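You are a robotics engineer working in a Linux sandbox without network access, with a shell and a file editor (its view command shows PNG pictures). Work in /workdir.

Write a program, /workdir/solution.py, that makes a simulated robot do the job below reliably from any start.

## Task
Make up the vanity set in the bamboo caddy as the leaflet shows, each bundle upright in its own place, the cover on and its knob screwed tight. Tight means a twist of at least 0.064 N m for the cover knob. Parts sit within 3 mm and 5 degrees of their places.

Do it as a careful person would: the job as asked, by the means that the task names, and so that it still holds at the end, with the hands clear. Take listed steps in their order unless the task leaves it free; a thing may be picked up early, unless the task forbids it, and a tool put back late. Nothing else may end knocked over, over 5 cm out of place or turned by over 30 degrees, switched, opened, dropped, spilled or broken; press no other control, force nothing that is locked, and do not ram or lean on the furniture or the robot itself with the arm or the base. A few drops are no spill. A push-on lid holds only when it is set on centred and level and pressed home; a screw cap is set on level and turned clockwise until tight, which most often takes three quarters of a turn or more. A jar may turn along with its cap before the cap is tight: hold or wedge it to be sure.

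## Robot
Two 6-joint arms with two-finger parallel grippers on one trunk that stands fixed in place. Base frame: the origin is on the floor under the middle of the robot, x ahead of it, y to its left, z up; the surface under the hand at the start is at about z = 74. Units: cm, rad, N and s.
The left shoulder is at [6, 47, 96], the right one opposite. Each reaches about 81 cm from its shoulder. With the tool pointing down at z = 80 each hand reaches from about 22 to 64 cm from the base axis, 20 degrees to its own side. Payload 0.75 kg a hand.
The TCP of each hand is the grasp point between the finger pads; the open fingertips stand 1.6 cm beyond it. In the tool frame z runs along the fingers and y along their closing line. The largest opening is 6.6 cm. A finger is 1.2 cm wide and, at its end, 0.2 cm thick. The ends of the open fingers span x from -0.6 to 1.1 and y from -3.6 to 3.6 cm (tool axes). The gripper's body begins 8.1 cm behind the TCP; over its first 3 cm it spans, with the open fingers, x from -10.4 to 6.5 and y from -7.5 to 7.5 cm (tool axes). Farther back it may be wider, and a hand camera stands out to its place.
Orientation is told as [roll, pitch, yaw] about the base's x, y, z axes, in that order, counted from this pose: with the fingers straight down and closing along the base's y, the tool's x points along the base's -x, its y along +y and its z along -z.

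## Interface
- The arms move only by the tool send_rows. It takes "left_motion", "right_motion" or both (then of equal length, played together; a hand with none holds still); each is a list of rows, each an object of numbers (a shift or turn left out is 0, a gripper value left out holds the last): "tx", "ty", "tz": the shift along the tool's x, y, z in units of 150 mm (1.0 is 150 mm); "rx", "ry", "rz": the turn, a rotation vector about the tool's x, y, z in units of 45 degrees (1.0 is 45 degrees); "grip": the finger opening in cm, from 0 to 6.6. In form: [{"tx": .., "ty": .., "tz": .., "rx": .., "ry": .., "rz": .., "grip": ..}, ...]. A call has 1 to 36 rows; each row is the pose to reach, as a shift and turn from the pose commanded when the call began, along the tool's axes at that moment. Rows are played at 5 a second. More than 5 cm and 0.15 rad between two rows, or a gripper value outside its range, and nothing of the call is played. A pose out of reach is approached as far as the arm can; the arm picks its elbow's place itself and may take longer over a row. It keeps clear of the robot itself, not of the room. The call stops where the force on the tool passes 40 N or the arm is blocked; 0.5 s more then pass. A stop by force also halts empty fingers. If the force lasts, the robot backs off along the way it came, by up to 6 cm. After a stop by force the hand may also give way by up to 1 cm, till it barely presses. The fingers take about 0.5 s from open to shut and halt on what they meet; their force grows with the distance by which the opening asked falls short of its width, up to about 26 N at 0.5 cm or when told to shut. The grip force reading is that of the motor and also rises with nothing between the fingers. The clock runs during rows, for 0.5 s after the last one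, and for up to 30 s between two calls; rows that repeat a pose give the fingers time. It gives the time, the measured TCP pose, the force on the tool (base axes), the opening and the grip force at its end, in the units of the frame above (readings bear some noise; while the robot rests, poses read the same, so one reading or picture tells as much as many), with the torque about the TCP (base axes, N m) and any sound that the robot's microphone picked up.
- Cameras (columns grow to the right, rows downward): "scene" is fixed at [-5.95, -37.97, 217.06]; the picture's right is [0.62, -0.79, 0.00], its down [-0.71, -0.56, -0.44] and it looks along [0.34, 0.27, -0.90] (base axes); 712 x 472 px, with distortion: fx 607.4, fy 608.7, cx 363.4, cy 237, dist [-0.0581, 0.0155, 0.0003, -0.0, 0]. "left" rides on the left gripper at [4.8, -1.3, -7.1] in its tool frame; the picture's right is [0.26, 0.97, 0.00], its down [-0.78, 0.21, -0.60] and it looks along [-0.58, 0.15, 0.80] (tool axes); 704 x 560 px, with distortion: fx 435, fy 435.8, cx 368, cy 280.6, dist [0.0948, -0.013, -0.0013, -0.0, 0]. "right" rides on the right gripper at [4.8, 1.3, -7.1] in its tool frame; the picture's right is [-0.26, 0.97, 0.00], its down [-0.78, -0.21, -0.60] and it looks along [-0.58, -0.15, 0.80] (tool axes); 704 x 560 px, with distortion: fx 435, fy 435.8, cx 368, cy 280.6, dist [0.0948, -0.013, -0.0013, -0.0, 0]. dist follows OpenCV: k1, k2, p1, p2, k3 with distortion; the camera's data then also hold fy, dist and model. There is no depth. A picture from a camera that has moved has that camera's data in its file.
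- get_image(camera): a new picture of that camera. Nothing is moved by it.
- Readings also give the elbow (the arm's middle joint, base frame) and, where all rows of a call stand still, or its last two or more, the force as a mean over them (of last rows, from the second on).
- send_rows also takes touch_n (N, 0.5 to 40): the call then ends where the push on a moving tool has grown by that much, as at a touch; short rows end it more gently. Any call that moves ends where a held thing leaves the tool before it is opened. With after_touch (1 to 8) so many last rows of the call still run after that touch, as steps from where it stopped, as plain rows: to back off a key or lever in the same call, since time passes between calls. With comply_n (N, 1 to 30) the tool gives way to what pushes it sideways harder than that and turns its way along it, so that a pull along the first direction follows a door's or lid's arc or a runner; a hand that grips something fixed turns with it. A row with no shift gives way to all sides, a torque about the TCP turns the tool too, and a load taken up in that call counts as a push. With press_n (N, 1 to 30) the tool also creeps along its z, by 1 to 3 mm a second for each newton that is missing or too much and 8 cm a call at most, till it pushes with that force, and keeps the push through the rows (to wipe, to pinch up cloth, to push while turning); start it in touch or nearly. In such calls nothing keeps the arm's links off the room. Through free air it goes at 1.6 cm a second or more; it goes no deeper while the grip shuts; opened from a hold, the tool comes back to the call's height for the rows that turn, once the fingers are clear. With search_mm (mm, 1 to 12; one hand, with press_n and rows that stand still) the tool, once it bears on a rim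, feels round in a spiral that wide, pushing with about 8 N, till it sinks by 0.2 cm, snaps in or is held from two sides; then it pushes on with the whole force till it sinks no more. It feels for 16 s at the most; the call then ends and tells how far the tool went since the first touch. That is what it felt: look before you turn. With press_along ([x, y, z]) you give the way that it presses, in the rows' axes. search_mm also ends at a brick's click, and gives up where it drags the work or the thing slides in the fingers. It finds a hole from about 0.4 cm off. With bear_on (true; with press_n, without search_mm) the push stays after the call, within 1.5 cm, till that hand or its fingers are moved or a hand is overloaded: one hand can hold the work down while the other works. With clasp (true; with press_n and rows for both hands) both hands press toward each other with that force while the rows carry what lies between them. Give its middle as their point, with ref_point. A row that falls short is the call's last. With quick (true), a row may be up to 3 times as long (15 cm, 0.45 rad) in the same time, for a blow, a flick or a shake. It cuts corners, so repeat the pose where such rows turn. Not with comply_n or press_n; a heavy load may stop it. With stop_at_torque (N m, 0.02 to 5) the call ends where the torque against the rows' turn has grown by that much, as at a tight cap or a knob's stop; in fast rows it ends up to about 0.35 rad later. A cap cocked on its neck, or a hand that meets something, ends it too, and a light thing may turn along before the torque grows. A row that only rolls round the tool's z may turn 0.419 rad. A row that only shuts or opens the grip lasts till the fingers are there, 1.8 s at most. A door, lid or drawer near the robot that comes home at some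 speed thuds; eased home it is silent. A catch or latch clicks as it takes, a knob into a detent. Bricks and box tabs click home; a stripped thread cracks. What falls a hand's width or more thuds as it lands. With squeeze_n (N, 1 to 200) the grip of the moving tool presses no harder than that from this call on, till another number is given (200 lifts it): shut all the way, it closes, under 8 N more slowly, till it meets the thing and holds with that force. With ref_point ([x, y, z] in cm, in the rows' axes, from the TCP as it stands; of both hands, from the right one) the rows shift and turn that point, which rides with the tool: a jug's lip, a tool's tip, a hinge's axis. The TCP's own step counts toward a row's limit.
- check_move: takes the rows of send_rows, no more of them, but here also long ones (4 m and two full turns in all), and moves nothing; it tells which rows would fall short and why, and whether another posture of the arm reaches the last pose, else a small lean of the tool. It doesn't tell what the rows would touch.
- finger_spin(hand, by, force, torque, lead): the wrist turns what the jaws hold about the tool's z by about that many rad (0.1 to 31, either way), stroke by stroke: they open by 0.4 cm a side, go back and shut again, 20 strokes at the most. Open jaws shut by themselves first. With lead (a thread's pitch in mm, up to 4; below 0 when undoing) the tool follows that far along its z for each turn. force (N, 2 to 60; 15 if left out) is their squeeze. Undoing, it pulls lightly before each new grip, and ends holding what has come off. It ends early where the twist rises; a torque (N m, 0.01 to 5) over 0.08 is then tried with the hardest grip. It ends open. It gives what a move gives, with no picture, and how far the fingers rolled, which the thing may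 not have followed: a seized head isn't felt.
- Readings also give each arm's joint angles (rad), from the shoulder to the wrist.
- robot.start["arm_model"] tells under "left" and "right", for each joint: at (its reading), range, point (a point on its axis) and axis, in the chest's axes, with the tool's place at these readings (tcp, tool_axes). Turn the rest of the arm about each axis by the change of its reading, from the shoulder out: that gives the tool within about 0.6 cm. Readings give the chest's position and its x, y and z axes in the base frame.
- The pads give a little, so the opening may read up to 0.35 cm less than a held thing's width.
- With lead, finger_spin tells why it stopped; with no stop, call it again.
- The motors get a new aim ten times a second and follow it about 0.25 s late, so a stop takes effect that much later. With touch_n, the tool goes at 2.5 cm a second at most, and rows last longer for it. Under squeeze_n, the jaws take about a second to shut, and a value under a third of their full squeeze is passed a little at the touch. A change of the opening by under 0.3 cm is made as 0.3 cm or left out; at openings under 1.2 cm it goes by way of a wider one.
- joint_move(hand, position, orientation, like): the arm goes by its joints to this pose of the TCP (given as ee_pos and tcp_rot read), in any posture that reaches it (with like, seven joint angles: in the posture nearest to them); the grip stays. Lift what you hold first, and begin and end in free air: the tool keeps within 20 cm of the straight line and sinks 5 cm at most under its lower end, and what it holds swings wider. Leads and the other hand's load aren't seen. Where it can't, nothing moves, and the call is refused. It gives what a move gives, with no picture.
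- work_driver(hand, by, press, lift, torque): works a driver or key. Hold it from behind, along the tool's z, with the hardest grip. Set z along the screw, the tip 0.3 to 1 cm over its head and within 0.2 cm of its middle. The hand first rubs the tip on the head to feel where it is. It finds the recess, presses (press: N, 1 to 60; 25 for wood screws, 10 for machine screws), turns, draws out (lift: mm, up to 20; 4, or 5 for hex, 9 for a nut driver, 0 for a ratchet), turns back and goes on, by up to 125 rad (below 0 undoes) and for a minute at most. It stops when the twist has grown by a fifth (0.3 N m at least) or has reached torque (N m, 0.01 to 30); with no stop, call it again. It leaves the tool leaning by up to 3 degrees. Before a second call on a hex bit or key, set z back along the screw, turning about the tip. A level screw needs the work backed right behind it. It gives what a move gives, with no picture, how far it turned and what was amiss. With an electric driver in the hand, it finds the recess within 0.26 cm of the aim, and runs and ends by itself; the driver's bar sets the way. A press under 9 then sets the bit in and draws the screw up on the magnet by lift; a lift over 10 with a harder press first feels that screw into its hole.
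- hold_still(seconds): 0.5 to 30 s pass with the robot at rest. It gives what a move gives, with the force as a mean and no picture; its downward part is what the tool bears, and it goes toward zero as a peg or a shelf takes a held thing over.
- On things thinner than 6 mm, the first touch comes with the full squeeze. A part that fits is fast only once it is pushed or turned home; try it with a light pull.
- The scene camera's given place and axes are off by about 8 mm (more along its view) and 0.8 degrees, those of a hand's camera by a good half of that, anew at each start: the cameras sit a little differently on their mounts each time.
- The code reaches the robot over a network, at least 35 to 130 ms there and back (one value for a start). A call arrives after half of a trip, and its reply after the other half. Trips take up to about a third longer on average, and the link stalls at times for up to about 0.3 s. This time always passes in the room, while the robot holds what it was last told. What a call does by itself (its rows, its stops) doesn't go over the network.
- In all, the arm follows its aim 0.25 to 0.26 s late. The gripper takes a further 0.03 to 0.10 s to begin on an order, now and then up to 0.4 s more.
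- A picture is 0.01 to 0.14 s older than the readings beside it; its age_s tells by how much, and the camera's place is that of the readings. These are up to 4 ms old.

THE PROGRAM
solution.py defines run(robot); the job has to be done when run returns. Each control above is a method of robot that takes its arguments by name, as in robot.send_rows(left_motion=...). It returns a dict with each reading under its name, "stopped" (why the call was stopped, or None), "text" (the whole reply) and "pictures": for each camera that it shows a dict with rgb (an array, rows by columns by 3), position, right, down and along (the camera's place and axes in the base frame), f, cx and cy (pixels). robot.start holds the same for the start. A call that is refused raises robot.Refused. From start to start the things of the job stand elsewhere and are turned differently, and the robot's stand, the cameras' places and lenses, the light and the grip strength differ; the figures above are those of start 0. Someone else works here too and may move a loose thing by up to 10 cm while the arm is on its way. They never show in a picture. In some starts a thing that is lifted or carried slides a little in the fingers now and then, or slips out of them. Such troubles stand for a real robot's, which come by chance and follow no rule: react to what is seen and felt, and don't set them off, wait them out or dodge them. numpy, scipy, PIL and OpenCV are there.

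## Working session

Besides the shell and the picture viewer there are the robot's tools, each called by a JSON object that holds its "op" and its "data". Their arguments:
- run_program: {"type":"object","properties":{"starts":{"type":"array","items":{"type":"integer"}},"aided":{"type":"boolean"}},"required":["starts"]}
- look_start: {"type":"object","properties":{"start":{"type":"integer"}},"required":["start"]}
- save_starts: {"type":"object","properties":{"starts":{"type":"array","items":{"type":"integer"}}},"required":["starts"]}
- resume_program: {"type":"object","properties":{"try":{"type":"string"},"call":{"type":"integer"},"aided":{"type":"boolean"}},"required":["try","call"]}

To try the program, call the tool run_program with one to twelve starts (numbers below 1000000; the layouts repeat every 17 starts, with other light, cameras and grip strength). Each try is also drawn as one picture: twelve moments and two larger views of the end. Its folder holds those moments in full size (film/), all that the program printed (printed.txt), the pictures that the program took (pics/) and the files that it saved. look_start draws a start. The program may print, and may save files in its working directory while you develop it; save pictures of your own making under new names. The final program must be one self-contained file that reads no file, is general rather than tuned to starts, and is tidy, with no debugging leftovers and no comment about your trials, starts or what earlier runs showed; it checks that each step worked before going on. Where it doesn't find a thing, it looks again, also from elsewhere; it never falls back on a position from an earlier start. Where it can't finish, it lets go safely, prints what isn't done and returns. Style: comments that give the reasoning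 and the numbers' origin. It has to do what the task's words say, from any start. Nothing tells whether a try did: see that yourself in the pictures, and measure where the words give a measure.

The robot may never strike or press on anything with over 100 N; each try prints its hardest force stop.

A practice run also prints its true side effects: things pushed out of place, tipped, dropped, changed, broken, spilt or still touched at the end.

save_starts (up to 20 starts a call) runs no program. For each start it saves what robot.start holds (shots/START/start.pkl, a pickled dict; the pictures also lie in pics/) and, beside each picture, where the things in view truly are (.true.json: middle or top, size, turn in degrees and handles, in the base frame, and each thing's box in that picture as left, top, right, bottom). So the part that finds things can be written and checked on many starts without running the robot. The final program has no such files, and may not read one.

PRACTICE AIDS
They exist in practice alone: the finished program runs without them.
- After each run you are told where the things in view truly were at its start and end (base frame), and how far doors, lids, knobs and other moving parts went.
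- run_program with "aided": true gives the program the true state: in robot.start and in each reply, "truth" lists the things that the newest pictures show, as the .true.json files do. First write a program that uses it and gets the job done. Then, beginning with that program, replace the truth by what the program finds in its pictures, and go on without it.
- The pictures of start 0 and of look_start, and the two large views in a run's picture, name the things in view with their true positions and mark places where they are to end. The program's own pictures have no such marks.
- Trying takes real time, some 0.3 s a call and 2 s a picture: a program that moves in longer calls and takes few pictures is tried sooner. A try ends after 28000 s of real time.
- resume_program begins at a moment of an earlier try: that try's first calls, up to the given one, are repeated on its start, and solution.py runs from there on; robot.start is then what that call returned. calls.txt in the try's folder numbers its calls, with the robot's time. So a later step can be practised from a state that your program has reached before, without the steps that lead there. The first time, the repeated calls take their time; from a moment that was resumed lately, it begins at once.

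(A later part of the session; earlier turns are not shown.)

```bash
cd /workdir && cat src/30_vision.py src/35_search.py
```

```text
# ---------------------------------------------------------------------------
# Fitting a shape's edges to a picture.
# ---------------------------------------------------------------------------

def sample(image, where):
    """Bilinear lookup at an array of (column, row) places."""
    flat = np.ascontiguousarray(where, np.float32).reshape(-1, 2)
    padded = np.zeros((-(-len(flat) // 1024) * 1024, 2), np.float32)  # remap limits a side's length
    padded[:len(flat)] = flat
    values = cv2.remap(image, padded.reshape(-1, 1024, 2), None, cv2.INTER_LINEAR,
                       borderMode=cv2.BORDER_REPLICATE)
    return values.reshape(len(padded), -1)[:len(flat)].reshape(*where.shape[:-1], -1)


class Picture:
    """A camera's picture with its lens."""

    def __init__(self, data):
        self.rgb = data["rgb"]
        self.size = np.array(self.rgb.shape[1::-1])
        self.focal = np.array([data["f"], data.get("fy", data["f"])])
        self.centre = np.array([data["cx"], data["cy"]])
        self.dist = np.array(data.get("dist", np.zeros(5)), float)
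        axes = Rotation.from_matrix(np.array([data["right"], data["down"], data["along"]]).T)
        self.told_pose = pose(data["position"], axes.as_matrix())
        # Added before colours are divided, so that grain in dark places stays small.
        self.floor = 0.08 * float(np.median(self.rgb)) + 3
        self.smooth = cv2.GaussianBlur(np.float32(self.rgb), (0, 0), 0.7)

    def project(self, points):
        """Pixels of points given in the camera's frame."""
        xy = points[..., :2] / np.maximum(points[..., 2:], 0.1)
        x, y = xy[..., 0], xy[..., 1]
        k1, k2, p1, p2, k3 = self.dist
        r2 = np.minimum(x * x + y * y, 2.0)
        gain = 1 + r2 * (k1 + r2 * (k2 + r2 * k3))
        bent = np.stack([x * gain + 2 * p1 * x * y + p2 * (r2 + 2 * x * x),
                         y * gain + 2 * p2 * x * y + p1 * (r2 + 2 * y * y)], -1)
        return bent * self.focal + self.centre

    def rays(self, pixels):
        """Unit rays, in the camera's frame, through pixels."""
        pixels = np.asarray(pixels, float)
        points = np.concatenate([(pixels - self.centre) / self.focal, np.ones_like(pixels[..., :1])], -1)
        for _ in range(5):
            points[..., :2] += (pixels - self.project(points)) / self.focal
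        return unit(points)

    def inside(self, pixels, margin=4):
        return ((pixels > margin) & (pixels < self.size - 1 - margin)).all(-1)

    @lru_cache(maxsize=4)
    def reduced(self, times):
        """The picture with pixels that are so many times as wide."""
        if times <= 1:
            return self
        small = copy(self)
        small.size, small.focal, small.centre = self.size // times, self.focal / times, (self.centre + 0.5) / times - 0.5
        width, height = small.size * times
        small.rgb = cv2.resize(np.float32(self.rgb[:height, :width]), small.size, interpolation=cv2.INTER_AREA)
        small.smooth = cv2.GaussianBlur(small.rgb, (0, 0), 0.7)
        return small

    @lru_cache(maxsize=12)
    def steps(self, blur):
        """Gradients of log colour at this blur, scaled to the height of a step, for every blur-th pixel."""
        log = np.log(cv2.GaussianBlur(np.float32(self.rgb), (0, 0), blur) + self.floor)
        gain = np.hypot(blur, 1.0) * np.sqrt(2 * np.pi) / 8
        return [cv2.Sobel(log, cv2.CV_32F, *order, scale=gain)[::blur, ::blur].copy() for order in ((1, 0), (0, 1))]


class Edges:
    """The edge points of one thing that a camera should see, and the colour step across each."""

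    def __init__(self, picture, camera, shape, place, others, blur=1.0, most=600):
        seen = inverse(camera) @ place
        eye = inverse(seen)[:3, 3]
        facing = (np.einsum("nij,nj->ni", shape.faces, eye - shape.points) > 0).any(1)
        points = carry(seen, shape.points)
        index = np.flatnonzero((facing | (shape.materials == MATERIAL["clear"])) & (points[:, 2] > 2)
                               & picture.inside(picture.project(points)))[:5 * most]
        points = points[index]
        distance = np.linalg.norm(points, axis=1)
        ray = unit(points)
        across = np.cross(ray, shape.tangents[index] @ seen[:3, :3].T)
        end_on = np.linalg.norm(across, axis=1) < 0.15
        across = unit(across) * (0.7 + 0.7 * blur) / picture.focal[0]
        rays = unit(np.vstack([ray, ray - across, ray + across])) @ camera[:3, :3].T
        depth, material, normal, layers, owner = trace([(shape, place)] + others, camera[:3, 3], rays)
        colour = np.log(shade(material, normal, layers) + 8).reshape(3, -1, 3)
        depth, owner, material = depth.reshape(3, -1), owner.reshape(3, -1), material.reshape(3, -1)
        hidden = (depth[0] < distance - 0.12) | ((owner > 0) & (depth < distance)).any(0)
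        step = colour[2] - colour[1]
        # Behind an edge of the same material it is shadowed, by about a third.
        alike = material[1] == material[2]
        hits = (rays * depth.reshape(-1, 1)).reshape(3, -1, 3)
        apart = np.abs(((hits[2] - hits[1]) * normal.reshape(3, -1, 3)[1:]).sum(-1)).max(0) > 0.2
        shadowed = alike & apart & (owner[1:] == 0).any(0) & (material[1] != MATERIAL["robot"])
        step -= (0.35 * shadowed * np.clip(depth[2] - depth[1], -1, 1))[:, None]
        # Shadows make brightness less telling than hue (Fisher's weighting).
        grey = step.mean(1, keepdims=True)
        weighted = (step - grey) + grey * np.where(alike, 1.0, 0.15)[:, None]
        self.filter = unit(weighted)
        self.height = (self.filter * step).sum(1)
        keep = np.flatnonzero(~hidden & ~end_on & (self.height > 0.04) & (shape.creased | ~alike | apart))
        # Points that crowd together in the picture say the same, so one of them is enough.
        cells = np.c_[picture.project(points[keep]) / 3, unit(across[keep]) * np.sign(grey[keep])].round()
        keep = keep[np.sort(np.unique(cells, axis=0, return_index=True)[1])][:most]
        self.index, self.filter, self.height = index[keep], self.filter[keep], self.height[keep]
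        self.points = shape.points[self.index]
        self.pixels = picture.project(points[keep])
        along = picture.project(points[keep] + 0.01 * shape.tangents[self.index] @ seen[:3, :3].T) - self.pixels
        normals = unit(along[:, ::-1] * [1, -1])
        outward = picture.project(ray[keep] + across[keep]) - self.pixels
        self.normals = normals * np.sign((normals * outward).sum(1))[:, None]

    def __len__(self):
        return len(self.index)

    def scores(self, picture, seen, blur):
        """How well the edges lie on the picture's steps, for each of many poses as seen from the camera."""
        pixels = picture.project(carry(seen, self.points).astype(np.float32))
        gx, gy = ((sample(g, pixels / blur) * self.filter.astype(np.float32)).sum(-1) for g in picture.steps(blur))
        nx, ny = self.normals.T
        response = np.maximum(gx * nx + gy * ny - 0.7 * np.abs(gx * ny - gy * nx), 0)
        response /= response + 0.4 * self.height
        return np.where(picture.inside(pixels, 0), response, 0.15).mean(1)

    def locate(self, picture, reach):
        """Each edge's offset along its normal, in pixels, and how clear it is (0 to 1)."""
        offsets = np.arange(-reach - 1, reach + 1.01, 0.5)
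        lines = self.pixels[:, None] + self.normals[:, None] * offsets[:, None]
        aside = 1.5 * self.normals[:, None, ::-1] * [1, -1]
        profile = sum(sample(picture.smooth, lines + k * aside) for k in (-1, 0, 1)) / 3
        profile /= profile.mean(1, keepdims=True) + picture.floor
        profile = np.einsum("nkc,nc->nk", profile, self.filter)
        slope = 3.0 * (profile[:, 2:] - profile[:, :-2]) / self.height[:, None]
        before, here, after = slope[:, :-2], slope[:, 1:-1], slope[:, 2:]
        clearness = np.where((here >= before) & (here > after), np.maximum(here, 0), 0)
        clearness /= clearness + 0.4
        offsets = offsets[2:-2]
        best = (clearness * np.exp(-0.5 * (offsets / reach) ** 2)).argmax(1)
        pick = np.arange(len(best)), best
        bend = np.minimum(before[pick] - 2 * here[pick] + after[pick], -1e-9)
        fine = np.clip(0.5 * (before[pick] - after[pick]) / bend, -1, 1)
        return offsets[best] + 0.5 * fine, clearness[pick]

    def jacobian(self, picture, seen):
        """Pixels along each normal for a unit of each part of the thing's twist."""
        now = picture.project(carry(seen, self.points))
        moved = [picture.project(carry(nudge(seen, twist), self.points)) for twist in 1e-4 * np.eye(6)]
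        return np.einsum("knc,nc->nk", np.array(moved) - now, self.normals) / 1e-4


class Fit:
    """Where a thing lies in one picture.

    spread is the covariance of the twist by which it may be off the expected
    place. The result is that twist, the information that the edges gave about
    it, and the share of the edges that were found (support). Without rng there
    is no search, and the thing is only sought within a few pixels.
    """

    def __init__(self, picture, camera, shape, place, others, spread, rng):
        self.twist, self.information, self.pull = np.zeros(6), np.zeros((6, 6)), np.zeros(6)
        self.support, self.count, self.merit = 0.0, 0, 0.0
        self.camera, self.shape, self.place, self.others = camera, shape, place, others
        self.seen = inverse(camera) @ place
        # A rough outline is sought in a picture so coarse that it looks smooth.
        self.picture = picture.reduced(round(shape.roughness * picture.focal[0] / length(self.seen[:3, 3])))
        self.spread = spread + 1e-9 * np.eye(6)
        self.stiffness = np.linalg.inv(self.spread)
        if rng is None or self.search(rng):
            self.polish()

    def edges(self, blur, most):
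        self.found = Edges(self.picture, self.camera, self.shape, nudge(self.place, self.twist),
                           self.others, blur, most)
        return self.found

    def blur_for(self, edges, spread):
        jacobian = edges.jacobian(self.picture, nudge(self.seen, self.twist))
        return np.sqrt(np.einsum("ni,ij,nj->n", jacobian, spread, jacobian).mean())

    def search(self, rng):
        """Draw twists, keep the best and draw again around them, ever sharper."""
        edges = self.edges(1.0, 150)
        if len(edges) < 8:
            return False
        spread, elite, blur = self.spread * 1.5, self.twist[None], None
        width = self.blur_for(edges, spread)
        for stage in range(12):
            if width < 1.0:
                break
            level = next((b for b in (8, 4, 2) if width > 2.0 * b), 1)
            if level != blur or stage == 1:
                blur, edges = level, self.edges(min(level, 3), 150)
                if len(edges) < 8:
                    return False
            count = int(np.clip(150 * width, 300, 3000)) if stage == 0 else 500
            twists = np.vstack([elite, elite[rng.integers(len(elite), size=count)]
                                + rng.multivariate_normal(np.zeros(6), spread, count, method="eigh")])
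            score = edges.scores(self.picture, nudge(self.seen, twists), blur)
            score -= 0.003 * np.einsum("ni,ij,nj->n", twists, self.stiffness, twists)
            elite = twists[np.argsort(-score)[:12]]
            self.twist = elite[0]
            # The next draws stay wide in the directions that the picture says little about.
            jacobian = edges.jacobian(self.picture, nudge(self.seen, self.twist))
            width *= 0.55 if stage else 0.35
            spread = np.linalg.inv(2 * self.stiffness + 5 * jacobian.T @ jacobian / len(edges) / width ** 2)
        return True

    def polish(self):
        """Least squares on the edges' offsets, with outliers weighted down."""
        for reach, scale in ((4, 2.0), (3, 1.0), (2, 0.7)):
            edges = self.edges(1.0, 500)
            if len(edges) < 8:
                return
            offset, clearness = edges.locate(self.picture, reach)
            jacobian = edges.jacobian(self.picture, nudge(self.seen, self.twist))
            # Neighbours share their errors: 60 points at most count as independent, at 0.5 px each.
            worth = min(1.0, 60 / len(edges)) / 0.5 ** 2
            change = np.zeros(6)
            for _ in range(5):
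                miss = offset - jacobian @ change
                weight = worth * clearness ** 2 / (1 + (miss / scale) ** 2) ** 2
                information = jacobian.T @ (weight[:, None] * jacobian)
                pull = jacobian.T @ (weight * offset)
                change = np.linalg.solve(information + self.stiffness, pull - self.stiffness @ self.twist)
            self.information, self.pull = information, pull + information @ self.twist
            self.twist = self.twist + change
        self.offset, self.clearness = offset, clearness
        self.good = (np.abs(offset - jacobian @ change) < 1.2) & (clearness > 0.4)
        self.support, self.count, self.merit = self.good.mean(), len(edges), (clearness * self.good - 0.15).sum()

    def sight(self):
        """The thing's pose from the camera, with the information and pull about a twist from there."""
        return nudge(self.seen, self.twist), self.information, self.pull - self.information @ self.twist


class StudFit:
    """Where the cover's stud shows: a patch of its outline that differs from all around it."""

    GRAIN = 0.04  # cm a pixel in the patch

    def __init__(self, picture, camera, place, others, spread):
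        self.information, self.pull, self.support = np.zeros((6, 6)), np.zeros(6), 0.0
        middle = carry(place, STUD.middle)
        distance, ray = length(middle - camera[:3, 3]), unit(middle - camera[:3, 3])
        self.visible = (ray @ camera[:3, 2] > 0.5 and picture.inside(picture.project(ray @ camera[:3, :3]), 20)
                        and trace(others, camera[:3, 3], unit(carry(place, STUD.points) - camera[:3, 3]))[0].min() > distance)
        if not self.visible:
            return
        across = (camera[:3, :3] @ swing(UP, ray @ camera[:3, :3]))[:, :2].T
        slopes = across @ place[:3, :3] @ adjoint(pose(-STUD.middle))[:3]
        doubt = slopes @ spread @ slopes.T + 0.05 ** 2 * np.eye(2)
        reach = int((min(3.5 * np.sqrt(doubt.diagonal().max()), 4) + 1.5) / self.GRAIN)
        grid = np.stack(np.meshgrid(*[np.arange(-reach, reach + 1) * self.GRAIN] * 2), -1)
        patch = sample(picture.smooth, picture.project(carry(inverse(camera), middle + grid @ across)))
        patch = np.clip(60 * np.log(patch + picture.floor) - 90, 0, 255).astype(np.uint8)
        odd = cv2.absdiff(patch, cv2.medianBlur(patch, 45)).mean(-1, dtype=np.float32) / 60
        odd = np.minimum(cv2.morphologyEx(odd, cv2.MORPH_CLOSE, np.ones((3, 3))) / 0.12, 1)
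        outline = cv2.convexHull(np.float32((carry(place, STUD.points) - middle) @ across.T / self.GRAIN + 25))
        inner = cv2.fillConvexPoly(np.zeros((51, 51), np.float32), np.int32(16 * outline), 1, shift=4)
        ring = cv2.dilate(inner, cv2.getStructuringElement(cv2.MORPH_ELLIPSE, (15, 15))) - inner
        score = cv2.filter2D(odd, -1, inner / inner.sum() - ring / ring.sum())
        best = (score - 0.012 * np.einsum("ijk,kl,ijl->ij", grid, np.linalg.inv(doubt), grid)).argmax()
        self.support, self.offset = score.flat[best], grid.reshape(-1, 2)[best]
        self.pixel = picture.project(carry(inverse(camera), middle + self.offset @ across))
        if self.support > 0.3:
            self.information, self.pull = slopes.T @ slopes / 0.06 ** 2, slopes.T @ self.offset / 0.06 ** 2


# ---------------------------------------------------------------------------
# Searching pictures for what may be anywhere.
# ---------------------------------------------------------------------------

def climb(score, low, high, count, rng, later=400):
    """The best of many random rows of numbers, bettered by drawing again around the leaders."""
    low, high = np.array(low, float), np.array(high, float)
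    tries, width = rng.uniform(low, high, (count, len(low))), (high - low) / count ** (1 / np.count_nonzero(high - low))
    for _ in range(7):
        scores = np.concatenate([score(part) for part in np.array_split(tries, len(tries) // 2000 + 1)])
        elite = tries[np.argsort(-scores)[:later // 12]]
        tries = np.vstack([elite, rng.choice(elite, later) + width * rng.normal(size=(later, len(low)))])
        width = width * 0.6
    return elite[0], scores.max()


def level_poses(rows, height):
    """Poses from rows of (x, y, yaw)."""
    return hinge(Z, rows[..., 2], np.stack([rows[..., 0], rows[..., 1], height + 0 * rows[..., 0]], -1))


def resting_spread(place, slide, spin=0.03, rise=0.04, tilt=0.008):
    """The doubt about a thing that rests on something: it can slide and spin, but hardly rise or tilt."""
    axes = adjoint(pose(axes=place[:3, :3].T))
    return axes @ spread_of(slide, slide, rise, tilt, tilt, spin) @ axes.T


def outline(half_x, half_y, count=12):
    """Points around a rectangle in the xy plane."""
    marks = np.linspace(-0.9, 0.9, count)
    ring = [point for side in SIDES for mark in marks for point in ((mark, side, 0), (side, mark, 0))]
    return np.array(ring) * (half_x, half_y, 0)


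def rim_contrast(picture, image, seen, half, band):
    """By how much an image is higher just inside a rectangle than just outside, all along it."""
    inner, outer = (picture.project(carry(seen, outline(half[0] + a * band, half[1] + a * band))) for a in SIDES)
    return (sample(image, inner) - sample(image, outer))[..., 0] * picture.inside(outer, 0)


def find_board(picture, rng):
    """The caddy's frame in the base frame. The mat is half as bright as the table around it."""
    dark = -np.log(cv2.GaussianBlur(picture.smooth.mean(-1), (0, 0), 2) + picture.floor)

    def score(rows):
        seen = inverse(picture.told_pose) @ level_poses(rows, MAT_HEIGHT) @ pose((*BOARD_MIDDLE, 0))
        return sum(np.clip(rim_contrast(picture, dark, seen, BOARD_HALF, band), -0.2, 0.4).mean(-1) for band in (0.7, 2.5))

    row, contrast = climb(score, (25, -30, -2.2), (70, 30, -0.9), 12000, rng)
    return level_poses(row, MAT_HEIGHT) if contrast > 0.3 else None


def find_leaflet(picture, camera, rng):
    """The pose of the leaflet's sheet, which is brighter than the room and full of print."""
    light = np.log(picture.smooth.mean(-1) + picture.floor)
    paper = cv2.morphologyEx(light, cv2.MORPH_CLOSE, np.ones((5, 5)))
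    lines = np.clip((paper - light - 0.05) / 0.15, 0, 1)
    reach = int(3.0 * picture.focal[0] / length(camera[:3, 3])) | 1
    busy = np.minimum(cv2.blur(lines, (reach, reach)) / 0.08, 1)
    face = np.array([(x, y, 0) for x in np.linspace(-0.9, 0.9, 10) for y in np.linspace(-0.9, 0.9, 7)]) * LEAFLET_HALF

    def sheets(rows):
        return level_poses(rows, 0) @ hinge(X, LEAFLET_LEAN) @ pose((0, LEAFLET_HALF[1], 0))

    def score(rows):
        seen = inverse(camera) @ sheets(rows)
        pixels = picture.project(carry(seen, face))
        return (((sample(busy, pixels)[..., 0] - 0.3) * picture.inside(pixels, 0)).mean(-1)
                + rim_contrast(picture, busy, seen, LEAFLET_HALF, 2.0).mean(-1)
                + 3 * np.clip(rim_contrast(picture, paper, seen, LEAFLET_HALF, 0.5), -0.1, 0.15).mean(-1))

    place = sheets(climb(score, (-30, 17, -0.7), (30, 45, 0.7), 6000, rng)[0])
    for scale in (1, 0.4):
        fit = Fit(picture, camera, LEAFLET, place, [], scale ** 2 * resting_spread(place, 2, 0.12, 0.3, 0.01), rng)
        place = nudge(place, fit.twist)
    return place if fit.support > 0.6 else None


def level_at(points):
    """The height of the caddy's floor, the mat or the table under points."""
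    inside = (np.abs(points[..., :2]) < (7.4, 2.2)).all(-1)
    return np.where((np.abs(points[..., :2] - BOARD_MIDDLE) < BOARD_HALF).all(-1), CADDY_FLOOR * inside, TABLE_TOP)


class Cues:
    """A small copy of a view: where it shows a thing's colours instead of the known scenery's."""

    def __init__(self, view, scenery, shape):
        picture = view.picture
        self.view, self.step = view, 3 if view.arm else 2
        pixels = np.stack(np.meshgrid(*(np.arange(0, size, self.step) for size in picture.size)), -1)
        colour = np.log(sample(cv2.blur(picture.smooth, (self.step, self.step)), pixels) + 3)
        rays = picture.rays(pixels).reshape(-1, 3) @ view.camera[:3, :3].T
        depth, material, normal, layers, _ = trace(scenery + view.hands, view.camera[:3, 3], rays)
        expected = np.log(shade(material, normal, layers) + 3).reshape(colour.shape)
        material = material.reshape(colour.shape[:2])
        self.depth = np.float32(np.where(material == MATERIAL["robot"], 0, depth.reshape(material.shape)))
        # The mat sets the white balance. The table's and the paper's own tints are taken as they show.
        near = depth.reshape(material.shape) < (depth[material.ravel() != MATERIAL["robot"]].min() + 45)
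        grounds = [material == MATERIAL[name] for name in ("mat", "table", "paper")]
        for number, ground in enumerate(g for g in grounds if (g & near).sum() > 150):
            cast = np.median((colour - expected)[ground & near], 0)
            if number:
                expected[ground] += cast
            else:
                colour = colour - cast
        rest = colour - expected
        kinds = {solid.material for solid in shape.solids}
        if MATERIAL["clear"] in kinds:
            # Clear plastic lightens the mat by about a quarter, and tints light things green by 6 %.
            lighter, greener = rest.mean(-1) / 0.25, (rest[..., 1] - rest[..., 0]) / 0.06
            pale = (material == MATERIAL["table"]) | (material == MATERIAL["paper"])
            cue = np.where(pale, greener, lighter * (material == MATERIAL["mat"])) * (hue_gap(rest) < 0.12)
            self.depth[~pale & (material != MATERIAL["mat"])] = 0
        else:
            fore = np.min([oddness(colour - np.log(PALETTE[kind] + 3), 0.09, 0.6, 0.35) for kind in kinds], 0)
            cue = (np.minimum(oddness(rest, 0.05, 0.25, 0.2), 3) - fore) / 1.5
        self.cue = np.float32(np.clip(cue, 0, 1))

    def at(self, points):
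        """The cue at points in space, and whether each is in sight."""
        local = carry(np.float32(inverse(self.view.camera)), points)
        pixels = self.view.picture.project(local)
        cue, depth = sample(np.dstack([self.cue, self.depth]), pixels / self.step).T
        seen = self.view.picture.inside(pixels, 0) & (local[:, 2] > 5) & (length(local) < depth)
        return cue * seen, seen


def hue_gap(difference):
    return length(difference - difference.mean(-1, keepdims=True))


def oddness(difference, hue, darker, lighter):
    """How far a difference of log colours lies beyond what tint, shade and light explain."""
    light = difference.mean(-1)
    return np.hypot(hue_gap(difference) / hue, np.maximum(np.maximum(-darker - light, light - lighter), 0) / 0.1)


class Hull:
    """For each cell of the space over the table, the share of views that show a thing's colours there."""

    CELL = 0.6

    def __init__(self, thing, cues, low, high):
        self.low = np.array(low, float)
        grid = np.stack(np.meshgrid(*(np.arange(a, b, self.CELL, dtype=np.float32) for a, b in zip(low, high)),
                                    indexing="ij"), -1)
        votes, voters = np.sum([c.at(grid.reshape(-1, 3)) for c in cues], 0)
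        self.share = np.pad((votes / (voters + 0.7)).reshape(grid.shape[:3]), 1)
        skin = thing.skin()
        skin = skin[np.random.default_rng(0).permutation(len(skin))[:48]]
        self.inner, self.outer = skin * (1 - 0.45 / np.maximum(thing.half, 0.6)), skin * (1 + 0.9 / thing.half)

    def score(self, places):
        """How much more the thing's colours show just inside it than just outside."""
        shares = []
        for points in (self.inner, self.outer):
            index = np.rint((carry(places, points) - self.low) / self.CELL + 1).astype(int)
            shares.append(self.share[tuple(np.moveaxis(np.clip(index, 0, np.array(self.share.shape) - 1), -1, 0))].mean(-1))
        return shares[0] - shares[1]
```

```bash
cd /workdir && cat src/40_arm.py src/45_motion.py src/50_room.py
```

```text
# ---------------------------------------------------------------------------
# An arm: where its hand truly is, and how to get it somewhere.
# ---------------------------------------------------------------------------

# Each joint's axis and its place on the link before, as arm_model tells them.
LINKS = ((Z, (0, 0, 0)), (Y, (0, 0, 0)), (Y, (5.955, 0, 30)),
         (Z, (0, 0, 30)), (Y, (0, 0, 0)), (Z, (0, 0, 19.97)))
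HAND_LENGTH = 19.97
# The joints' ranges, less the errors of their readings. The elbow stays 0.3 rad
# short of straight and the wrist 0.3 rad from its singular pose.
LOWEST = np.array([-2.8, -1.6, 0.5, -2.8, 0.3, -2.9])
HIGHEST = np.array([2.8, 1.19, 2.9, 2.8, 2.12, 2.9])
FINGERS_DOWN = np.diag([-1.0, 1.0, -1.0])
OPEN = 6.6
# The fingers' inner faces fall back from their tips, so they bear on their last centimetres.
PAD, TIP, CORNER = np.array([0.35, 0.0, 0.8]), np.array([0.35, 0.0, 1.4]), np.array([0.9, 0.0, 1.65])


def chain(q):
    """The frames behind the six joints, from the shoulder; the last is the tool."""
    frames = [np.eye(4)]
    for joint, (axis, place) in enumerate(LINKS):
        frames.append(frames[-1] @ hinge(axis, q[..., joint], place))
    return np.stack(frames[1:], -3)


def angles_for(tool):
    """The joint angles, elbow up, for a tool pose in the shoulder's frame."""
    x, y, z = np.moveaxis(tool[..., :3, 3] - HAND_LENGTH * tool[..., :3, 2], -1, 0)
    upper, crook = np.hypot(5.955, 30), np.arctan2(5.955, 30)
    bend = np.arccos(np.clip((x * x + y * y + z * z - upper ** 2 - 30 ** 2) / (60 * upper), -1, 1))
    waist = np.arctan2(y, x)
    shoulder = np.arctan2(np.hypot(x, y), z) - np.arctan2(30 * np.sin(bend), upper + 30 * np.cos(bend)) - crook
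    rest = hinge(Y, -shoulder - bend - crook) @ hinge(Z, -waist) @ tool
    return np.stack([waist, shoulder, bend + crook, np.arctan2(rest[..., 1, 2], rest[..., 0, 2]),
                     np.arccos(np.clip(rest[..., 2, 2], -1, 1)),
                     np.arctan2(rest[..., 2, 1], -rest[..., 2, 0])], -1)


def joint_twists(frames):
    """The twist, in the frame around the arm, that a radian of each joint gives."""
    return np.stack([adjoint(frames[..., joint, :, :])[..., 3 + axis]
                     for joint, (axis, _) in enumerate(LINKS)], -1)


def within_range(q):
    return ((q > LOWEST) & (q < HIGHEST)).all(-1)


class Calibration:
    """Takes joint readings to true poses in the caddy's frame.

    The readings are off by the arm's stand, by an offset in each joint and by
    the seats of fingers and camera. These 24 errors are fitted to every sight
    of the board and of the fingers; then about 0.3 mm are left.
    """

    PRIOR = spread_of([2, 2, 0.8], [0.012, 0.012, 0.025],       # stand, as the scene camera tells it
                      [0.04, 0.015, 0.015, 0.08, 0.04, 0.05],    # joints
                      [0.08] * 3, [0.004] * 3,                   # fingers
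                      [0.45] * 3, [0.007] * 3)                   # camera
    JOINT_NOISE = 0.0006  # rad; the readings come in steps of 0.0015

    def __init__(self, shoulder, mount):
        self.told_shoulder, self.told_mount = shoulder, mount
        self.errors, self.spread = np.zeros(24), self.PRIOR
        self.board_sights, self.finger_sights = [], []
        self.apply()

    def apply(self):
        stand, self.offsets, tip, seat = self.errors.reshape(4, 6)
        self.shoulder = nudge(np.eye(4), stand) @ self.told_shoulder
        self.tip, self.mount = nudge(np.eye(4), tip), nudge(self.told_mount, seat)

    def frames(self, q):
        return self.shoulder @ chain(q + self.offsets)

    def tool(self, q):
        return self.frames(q)[..., -1, :, :] @ self.tip

    def angles(self, tool):
        return angles_for(inverse(self.shoulder) @ tool @ inverse(self.tip)) - self.offsets

    def slopes(self, q):
        """The camera's pose, and its twist in the caddy's frame for a unit of each error."""
        frames = self.frames(q)
        tool = frames[..., -1, :, :] @ self.tip
        camera = tool @ self.mount
        stand = np.broadcast_to(np.eye(6), q.shape[:-1] + (6, 6))
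        return camera, np.concatenate([stand, joint_twists(frames), adjoint(tool), adjoint(camera)], -1)

    def noise(self, slopes):
        joints = slopes[..., 6:12] * self.JOINT_NOISE
        return joints @ np.swapaxes(joints, -1, -2)

    def camera(self, q):
        """The camera's pose, and the covariance of its twist in the caddy's frame."""
        camera, slopes = self.slopes(q)
        return camera, slopes @ self.spread @ slopes.T + 2 * self.noise(slopes)

    def solve(self):
        """Gauss-Newton over all sights; each is a seen pose with its information and pull."""
        for _ in range(3):
            information = np.linalg.inv(self.PRIOR)
            pull = -information @ self.errors
            for seen, known, drawn in self.finger_sights:
                slopes = np.hstack([np.zeros((6, 18)), -adjoint(self.mount)])
                information += slopes.T @ known @ slopes
                pull += slopes.T @ (drawn - known @ twist_between(seen, inverse(self.mount)))
            if self.board_sights:
                q, seen, known, drawn = map(np.array, zip(*self.board_sights))
                camera, slopes = self.slopes(q)
                miss = twist_between(seen, inverse(camera))[..., None]
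                # Sights from other postures count less, so what the model lacks stays local.
                distance = length((q - q[-1])[:, :5])[:, None, None]
                blend = np.linalg.inv(np.eye(6) + known @ self.noise(slopes) * (1 + 4 * distance))
                back = -np.swapaxes(slopes, 1, 2) @ blend
                information -= (back @ known @ slopes).sum(0)
                pull += (back @ (drawn[..., None] - known @ miss)).sum(0)[:, 0]
            self.spread = np.linalg.inv(information)
            self.errors = self.errors + self.spread @ pull
            self.apply()


def tool_slopes(q, point=(0, 0, 0)):
    """How a point of the tool shifts and turns, in the shoulder's axes, for a radian of each joint."""
    frames = chain(q)
    return adjoint(pose(-carry(frames[-1], point))) @ joint_twists(frames)


class Friction:
    """Learns, by a Kalman filter, how far each joint stays behind its command.

    A joint rests anywhere in a band around the command and is dragged by the
    band's edge. The state holds each band's half width, its middle, its sag
    for each cm of the hand's lever, and a twist by which the whole aim is off.
    """

    # The same move, made again and again, scatters by this much at the tool (cm, rad) and in each joint.
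    TOOL_SCATTER, JOINT_SCATTER = spread_of([0.07] * 3, [0.0025] * 3), spread_of([0.0017] * 6)

    def __init__(self):
        self.state = 1e-3 * np.r_[4, 13, 6.5, 1.5, 1.3, 4, np.zeros(6), 0, 0.2, 0.07, 0, 0.3, 0, np.zeros(6)]
        self.spread = spread_of([0.001] * 6, [0.004] * 6, [0.0001] * 6, [0.15] * 3, [0.005] * 3)

    @staticmethod
    def slopes(q, direction):
        lever = -tool_slopes(q, (0, 0, -HAND_LENGTH / 2))[2]
        return np.hstack([-np.eye(6) * direction, np.eye(6), np.diag(lever), np.linalg.inv(tool_slopes(q))])

    def lag(self, q, direction):
        return self.slopes(q, direction) @ self.state

    def learn(self, q, direction, lag, travel):
        self.spread[6:12, 6:12] += 0.0005 ** 2 * (0.1 + 4 * travel) * np.eye(6)
        moved = direction != 0
        slopes = self.slopes(q, direction)[moved]
        miss = lag[moved] - slopes @ self.state
        doubt = (slopes @ self.spread @ slopes.T + self.JOINT_SCATTER[moved][:, moved]
                 + slopes[:, 18:] @ self.TOOL_SCATTER @ slopes[:, 18:].T)
        doubt *= max(1, miss @ np.linalg.solve(doubt, miss) / 20)  # a touch, not friction
        gain = np.linalg.solve(doubt, slopes @ self.spread).T
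        self.state = self.state + gain @ miss
        self.spread = self.spread - gain @ slopes @ self.spread


class Trouble(Exception):
    """A step did not go as planned; the job goes on from what is then seen."""


def strides(path):
    """How far the tool goes between postures; a row may be 5 cm or 0.15 rad, so a radian counts 36 cm."""
    tools = chain(path)[:, -1]
    moves = twist_between(tools[:-1], tools[1:])
    return np.maximum(length(moves[:, :3]), 36 * length(moves[:, 3:]))


class Arm:
    """Moves one arm by joint paths, with the joints' friction made up for."""

    # N m for a radian between command and reading, from pushing on the mat.
    STIFFNESS = np.array([43.0, 265.0, 227.0, 10.0, 37.0, 10.0])

    def __init__(self, robot, side):
        self.robot, self.side = robot, side
        self.sign = 1 if side == "right" else -1
        self.shoulder = pose((6, -47 * self.sign, 96))
        self.park = np.array([0.22 * self.sign, -0.43, 2.1, 0, 1.48, 0.22 * self.sign])
        self.friction, self.model, self.load = Friction(), None, None
        self.read(robot.start)
        self.command, self.adrift = self.q.copy(), False

    def read(self, reply):
        # The third of the seven readings is a blank; the left arm counts its rolls the other way.
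        self.q = np.delete(reply[self.side + "_joint angles"], 2) * [self.sign, 1, 1, self.sign, 1, self.sign]
        self.gap, self.reply = reply[self.side + "_finger_gap"], reply

    @property
    def tool(self):
        return self.model.tool(self.q)

    def send(self, commands, grip=None, **options):
        """Play joint commands as rows, each told from the pose commanded before the call."""
        commands = np.vstack([self.command, commands])
        commands = np.vstack([np.linspace(a, b, int(way / 4.5) + 2)[1:]
                              for a, b, way in zip(commands, commands[1:], strides(commands))])
        for part in np.array_split(commands, -(-len(commands) // 36)):
            steps = twist_between(chain(self.command)[-1], chain(part)[:, -1]) / np.repeat([15, np.pi / 4], 3)
            rows = [dict(zip(("tx", "ty", "tz", "rx", "ry", "rz"), map(float, step))) for step in steps]
            if grip is not None:
                rows = [dict(row, grip=float(grip)) for row in rows]
            try:
                self.read(self.robot.send_rows(**{self.side + "_motion": rows}, **options))
            except self.robot.Refused as refusal:
                raise Trouble(f"a move was refused: {refusal}") from refusal
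            self.command = part[-1]
            if self.reply["stopped"]:
                self.command = self.q.copy()  # as the robot does it after a stop
                raise Trouble(self.reply["stopped"])
            if "out of reach" in self.reply["text"]:
                # The command now stands where the row fell short, which is not told.
                self.command, self.adrift = self.q - self.friction.lag(self.q, 0), True
                raise Trouble(f"the {self.side} arm fell short")

    def anchor(self):
        """Give the command as a pose in the base frame, so that it is known exactly again."""
        tool = self.shoulder @ chain(self.command)[-1]
        orientation = Rotation.from_matrix(tool[:3, :3] @ FINGERS_DOWN).as_euler("xyz")
        with suppress(self.robot.Refused):
            self.read(self.robot.joint_move(hand=self.side, position=tool[:3, 3].tolist(), orientation=orientation.tolist(),
                                            like=self.reply[self.side + "_joint angles"]))
            self.adrift, self.friction = False, Friction()

    def follow(self, path, step=3.5, grip=None, free=True, **options):
        """Go along a dense joint path, step cm a row at most, easing in and out. Free moves teach about friction."""
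        path = np.vstack([self.q, path])
        way = np.r_[0, np.cumsum(strides(path) + 1e-9)]
        count = int(np.ceil(way[-1] / step)) + (3 if way[-1] > 0.7 else 1)
        speeds = np.minimum(1, np.minimum(np.arange(1, count + 1), np.arange(count, 0, -1)) ** 1.5 / 5)
        marks = way[-1] * np.cumsum(speeds) / speeds.sum()
        rows = np.array([np.interp(marks, way, joint) for joint in path.T]).T
        dragged, command, direction, commands = self.q, self.command, np.zeros(6), []
        for row in rows:
            # A joint keeps its command until it has to move by more than the readings' error.
            moving = np.abs(row - dragged) > np.where(direction * (row - dragged) > 0, 0, 0.001)
            direction = np.where(moving, np.sign(row - dragged), direction)
            dragged = np.where(moving, row, dragged)
            command = np.where(moving, row - self.friction.lag(row, direction), command)
            commands.append(command)
        self.send(commands + [command] * (1 + (way[-1] > 3)), grip, **options)
        if free and direction.any():
            self.friction.learn(self.q, direction, self.q - command, length(self.q - path[0]))

    def straight(self, target, start=None):
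        """The joint path on which the tool goes straight to a pose."""
        start = self.tool if start is None else start
        twist = twist_between(start, target)
        count = int(length(twist[:3]) / 0.5 + length(twist[3:]) / 0.05) + 2
        return self.model.angles(between(start, target, np.linspace(0, 1, count)))

    def line(self, target, step=1.5, **options):
        path = self.straight(target)
        if not ((path > LOWEST - 0.12) & (path < HIGHEST + 0.03)).all():
            raise Trouble(f"the {self.side} arm does not reach")
        self.follow(path, step, **options)

    def aim(self, target, point=PAD, within=0.1, tries=5):
        """Bring a point of the tool over its place in the target pose, to within so many cm.

        Each move lands about 0.7 mm off at random, so it is made again until one is good.
        """
        for _ in range(tries):
            miss = carry(self.tool, point) - carry(target, point)
            if length(miss[:2]) < within and abs(miss[2]) < 0.17 and length(twist_between(self.tool, target)[3:]) < 0.02:
                return True
            self.line(target, 1.0)
        return False

    def press(self, force, shifts=((0, 0, 0),)):
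        """Push down with a force (N) from where the tool is, by the joints' springs, through some shifts."""
        slopes = adjoint(pose(-carry(self.tool, PAD))) @ joint_twists(self.model.frames(self.q))
        spring = -force * slopes[Z] / 100 / self.STIFFNESS
        path = self.model.angles(shifted(self.tool, np.array(shifts, float)))
        self.send(np.vstack([path, path[-1]]) + spring - self.friction.lag(self.q, np.tanh(spring / 0.002)))

    def relax(self):
        """Take the spring out of the joints."""
        self.send([self.q - self.friction.lag(self.q, 0)])

    def grip(self, gap, squeeze=200):
        self.send([self.command] * 3, gap, squeeze_n=squeeze)
        for _ in range(4):
            before = self.gap
            if abs(before - gap) < 0.1:
                break
            self.send([self.command] * 2)
            if abs(self.gap - before) < 0.02:
                break

    def mount(self):
        """The camera's pose on the tool, as the robot tells it."""
        start = self.robot.start
        axes = Rotation.from_euler("xyz", start[self.side + "_tcp_rot"]).as_matrix() @ FINGERS_DOWN
        return inverse(pose(start[self.side + "_ee_pos"], axes)) @ Picture(start["pictures"][self.side]).told_pose


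# ---------------------------------------------------------------------------
# Keeping clear: the arm as balls, all else as boxes and cylinders.
# ---------------------------------------------------------------------------

class Blocks:
    """Obstacles, each a (pose, half sizes, round) triple."""

    def __init__(self, blocks):
        self.blocks = [(inverse(place).astype(np.float32), np.array(half, np.float32), is_round,
                        place[2, 3] + np.abs(place[2, :3]) @ half) for place, half, is_round in blocks]

    def distance(self, points, radii=0.0):
        """The gap (cm) from each ball to the nearest block or the table; 4 at most."""
        points = np.asarray(points, np.float32)
        radii = np.broadcast_to(radii, points.shape[:-1])
        low = points[..., 2] - radii
        gap = np.minimum(low - TABLE_TOP, 4.0)
        for back, half, is_round, top in self.blocks:
            near = low < top + 4
            out = np.abs(carry(back, points[near]))
            if is_round:
                out[:, 0], out[:, 1] = length(out[:, :2]), -9
            out -= half
            gap[near] = np.minimum(gap[near], length(np.maximum(out, 0)) + np.minimum(out.max(1), 0) - radii[near])
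        return gap


def block(xs, ys, zs):
    low, high = np.array([xs, ys, zs], float).T
    return pose((low + high) / 2), np.abs(high - low) / 2, False


MAT_BLOCK = block((-28, 28), (-14, 16), (-2, 0))
ANYWHERE = block((-50, 50), (-25, 30), (-2, 7.5))  # where a part may stand that is not found
TRUNK_BLOCK = block((-40, 17.5), (-65, 65), (0, 83.8))  # in the base frame, as check_move outlines it
FIXED_BLOCKS = ([block((-8.1, 8.1), (a * 2.2, a * 2.9), (0, CADDY_RIM)) for a in SIDES]
                + [block((a * 7.4, a * 8.1), (-2.9, 2.9), (0, CADDY_RIM)) for a in SIDES]
                + [block((a * 6.7, a * 8.8), (-3.6, 3.6), (0, 0.95)) for a in SIDES]
                + [block((-8, 8), (-2.8, 2.8), (0, CADDY_FLOOR))]
                + [block((x - 1.1, x + 1.1), (y - 2.8, y + 2.8), (0, HOLDER_RIM)) for x, y in HOLDERS])


@lru_cache(maxsize=None)
def finger_points(gap):
    """Points on the fingers, closer together than a divider is thick plus twice the margin."""
    points = []
    for side in SIDES:
        tip, back = finger_corners(side, gap, 7.2).reshape(2, 4, 3)
        points += [ring for share in np.linspace(0, 1, 11) ** 1.3 for corners in [tip + share * (back - tip)]
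                   for ring in (corners, (corners + corners[[1, 3, 0, 2]]) / 2)]
    return np.vstack(points)


def hand_balls(gap, sign):
    """Rows of (x, y, z, radius) in the tool's frame: carriages, rail, bracket, camera, motor."""
    return np.array([(x, a * (gap / 2 + 2.6), -6.6, 1.7) for a in SIDES for x in (-1.3, 0.4)]
                    + [(x, y, -10.3, 2.4) for y in (-4.8, -1.6, 1.6, 4.8) for x in (-1.3, 1.0)]
                    + [(-5, 0, -11.2, 2.6), (-8, 0, -10.6, 2.8), (5.0, 1.3 * sign, -8.0, 1.8),
                       (0, 0, -14.5, 3.6), (0, 0, -19.5, 3.8)])


def arm_balls(arm, q, gap):
    """Centres and radii of the balls of an arm, without its fingers, at one or many postures."""
    frames = arm.model.frames(q)
    hand = hand_balls(gap, arm.sign)
    forearm = [(0, 0, z) for z in np.linspace(0, 25, 6)]
    upper = [(0, 0, z) for z in np.linspace(0, 30, 6)]
    centres = [carry(frames[..., 5, :, :], hand[:, :3]), carry(frames[..., 2, :, :], forearm),
               carry(frames[..., 1, :, :], upper)]
    return np.concatenate(centres, -2), np.r_[hand[:, 3], [4.0] * 6, [5.0] * 6]
```

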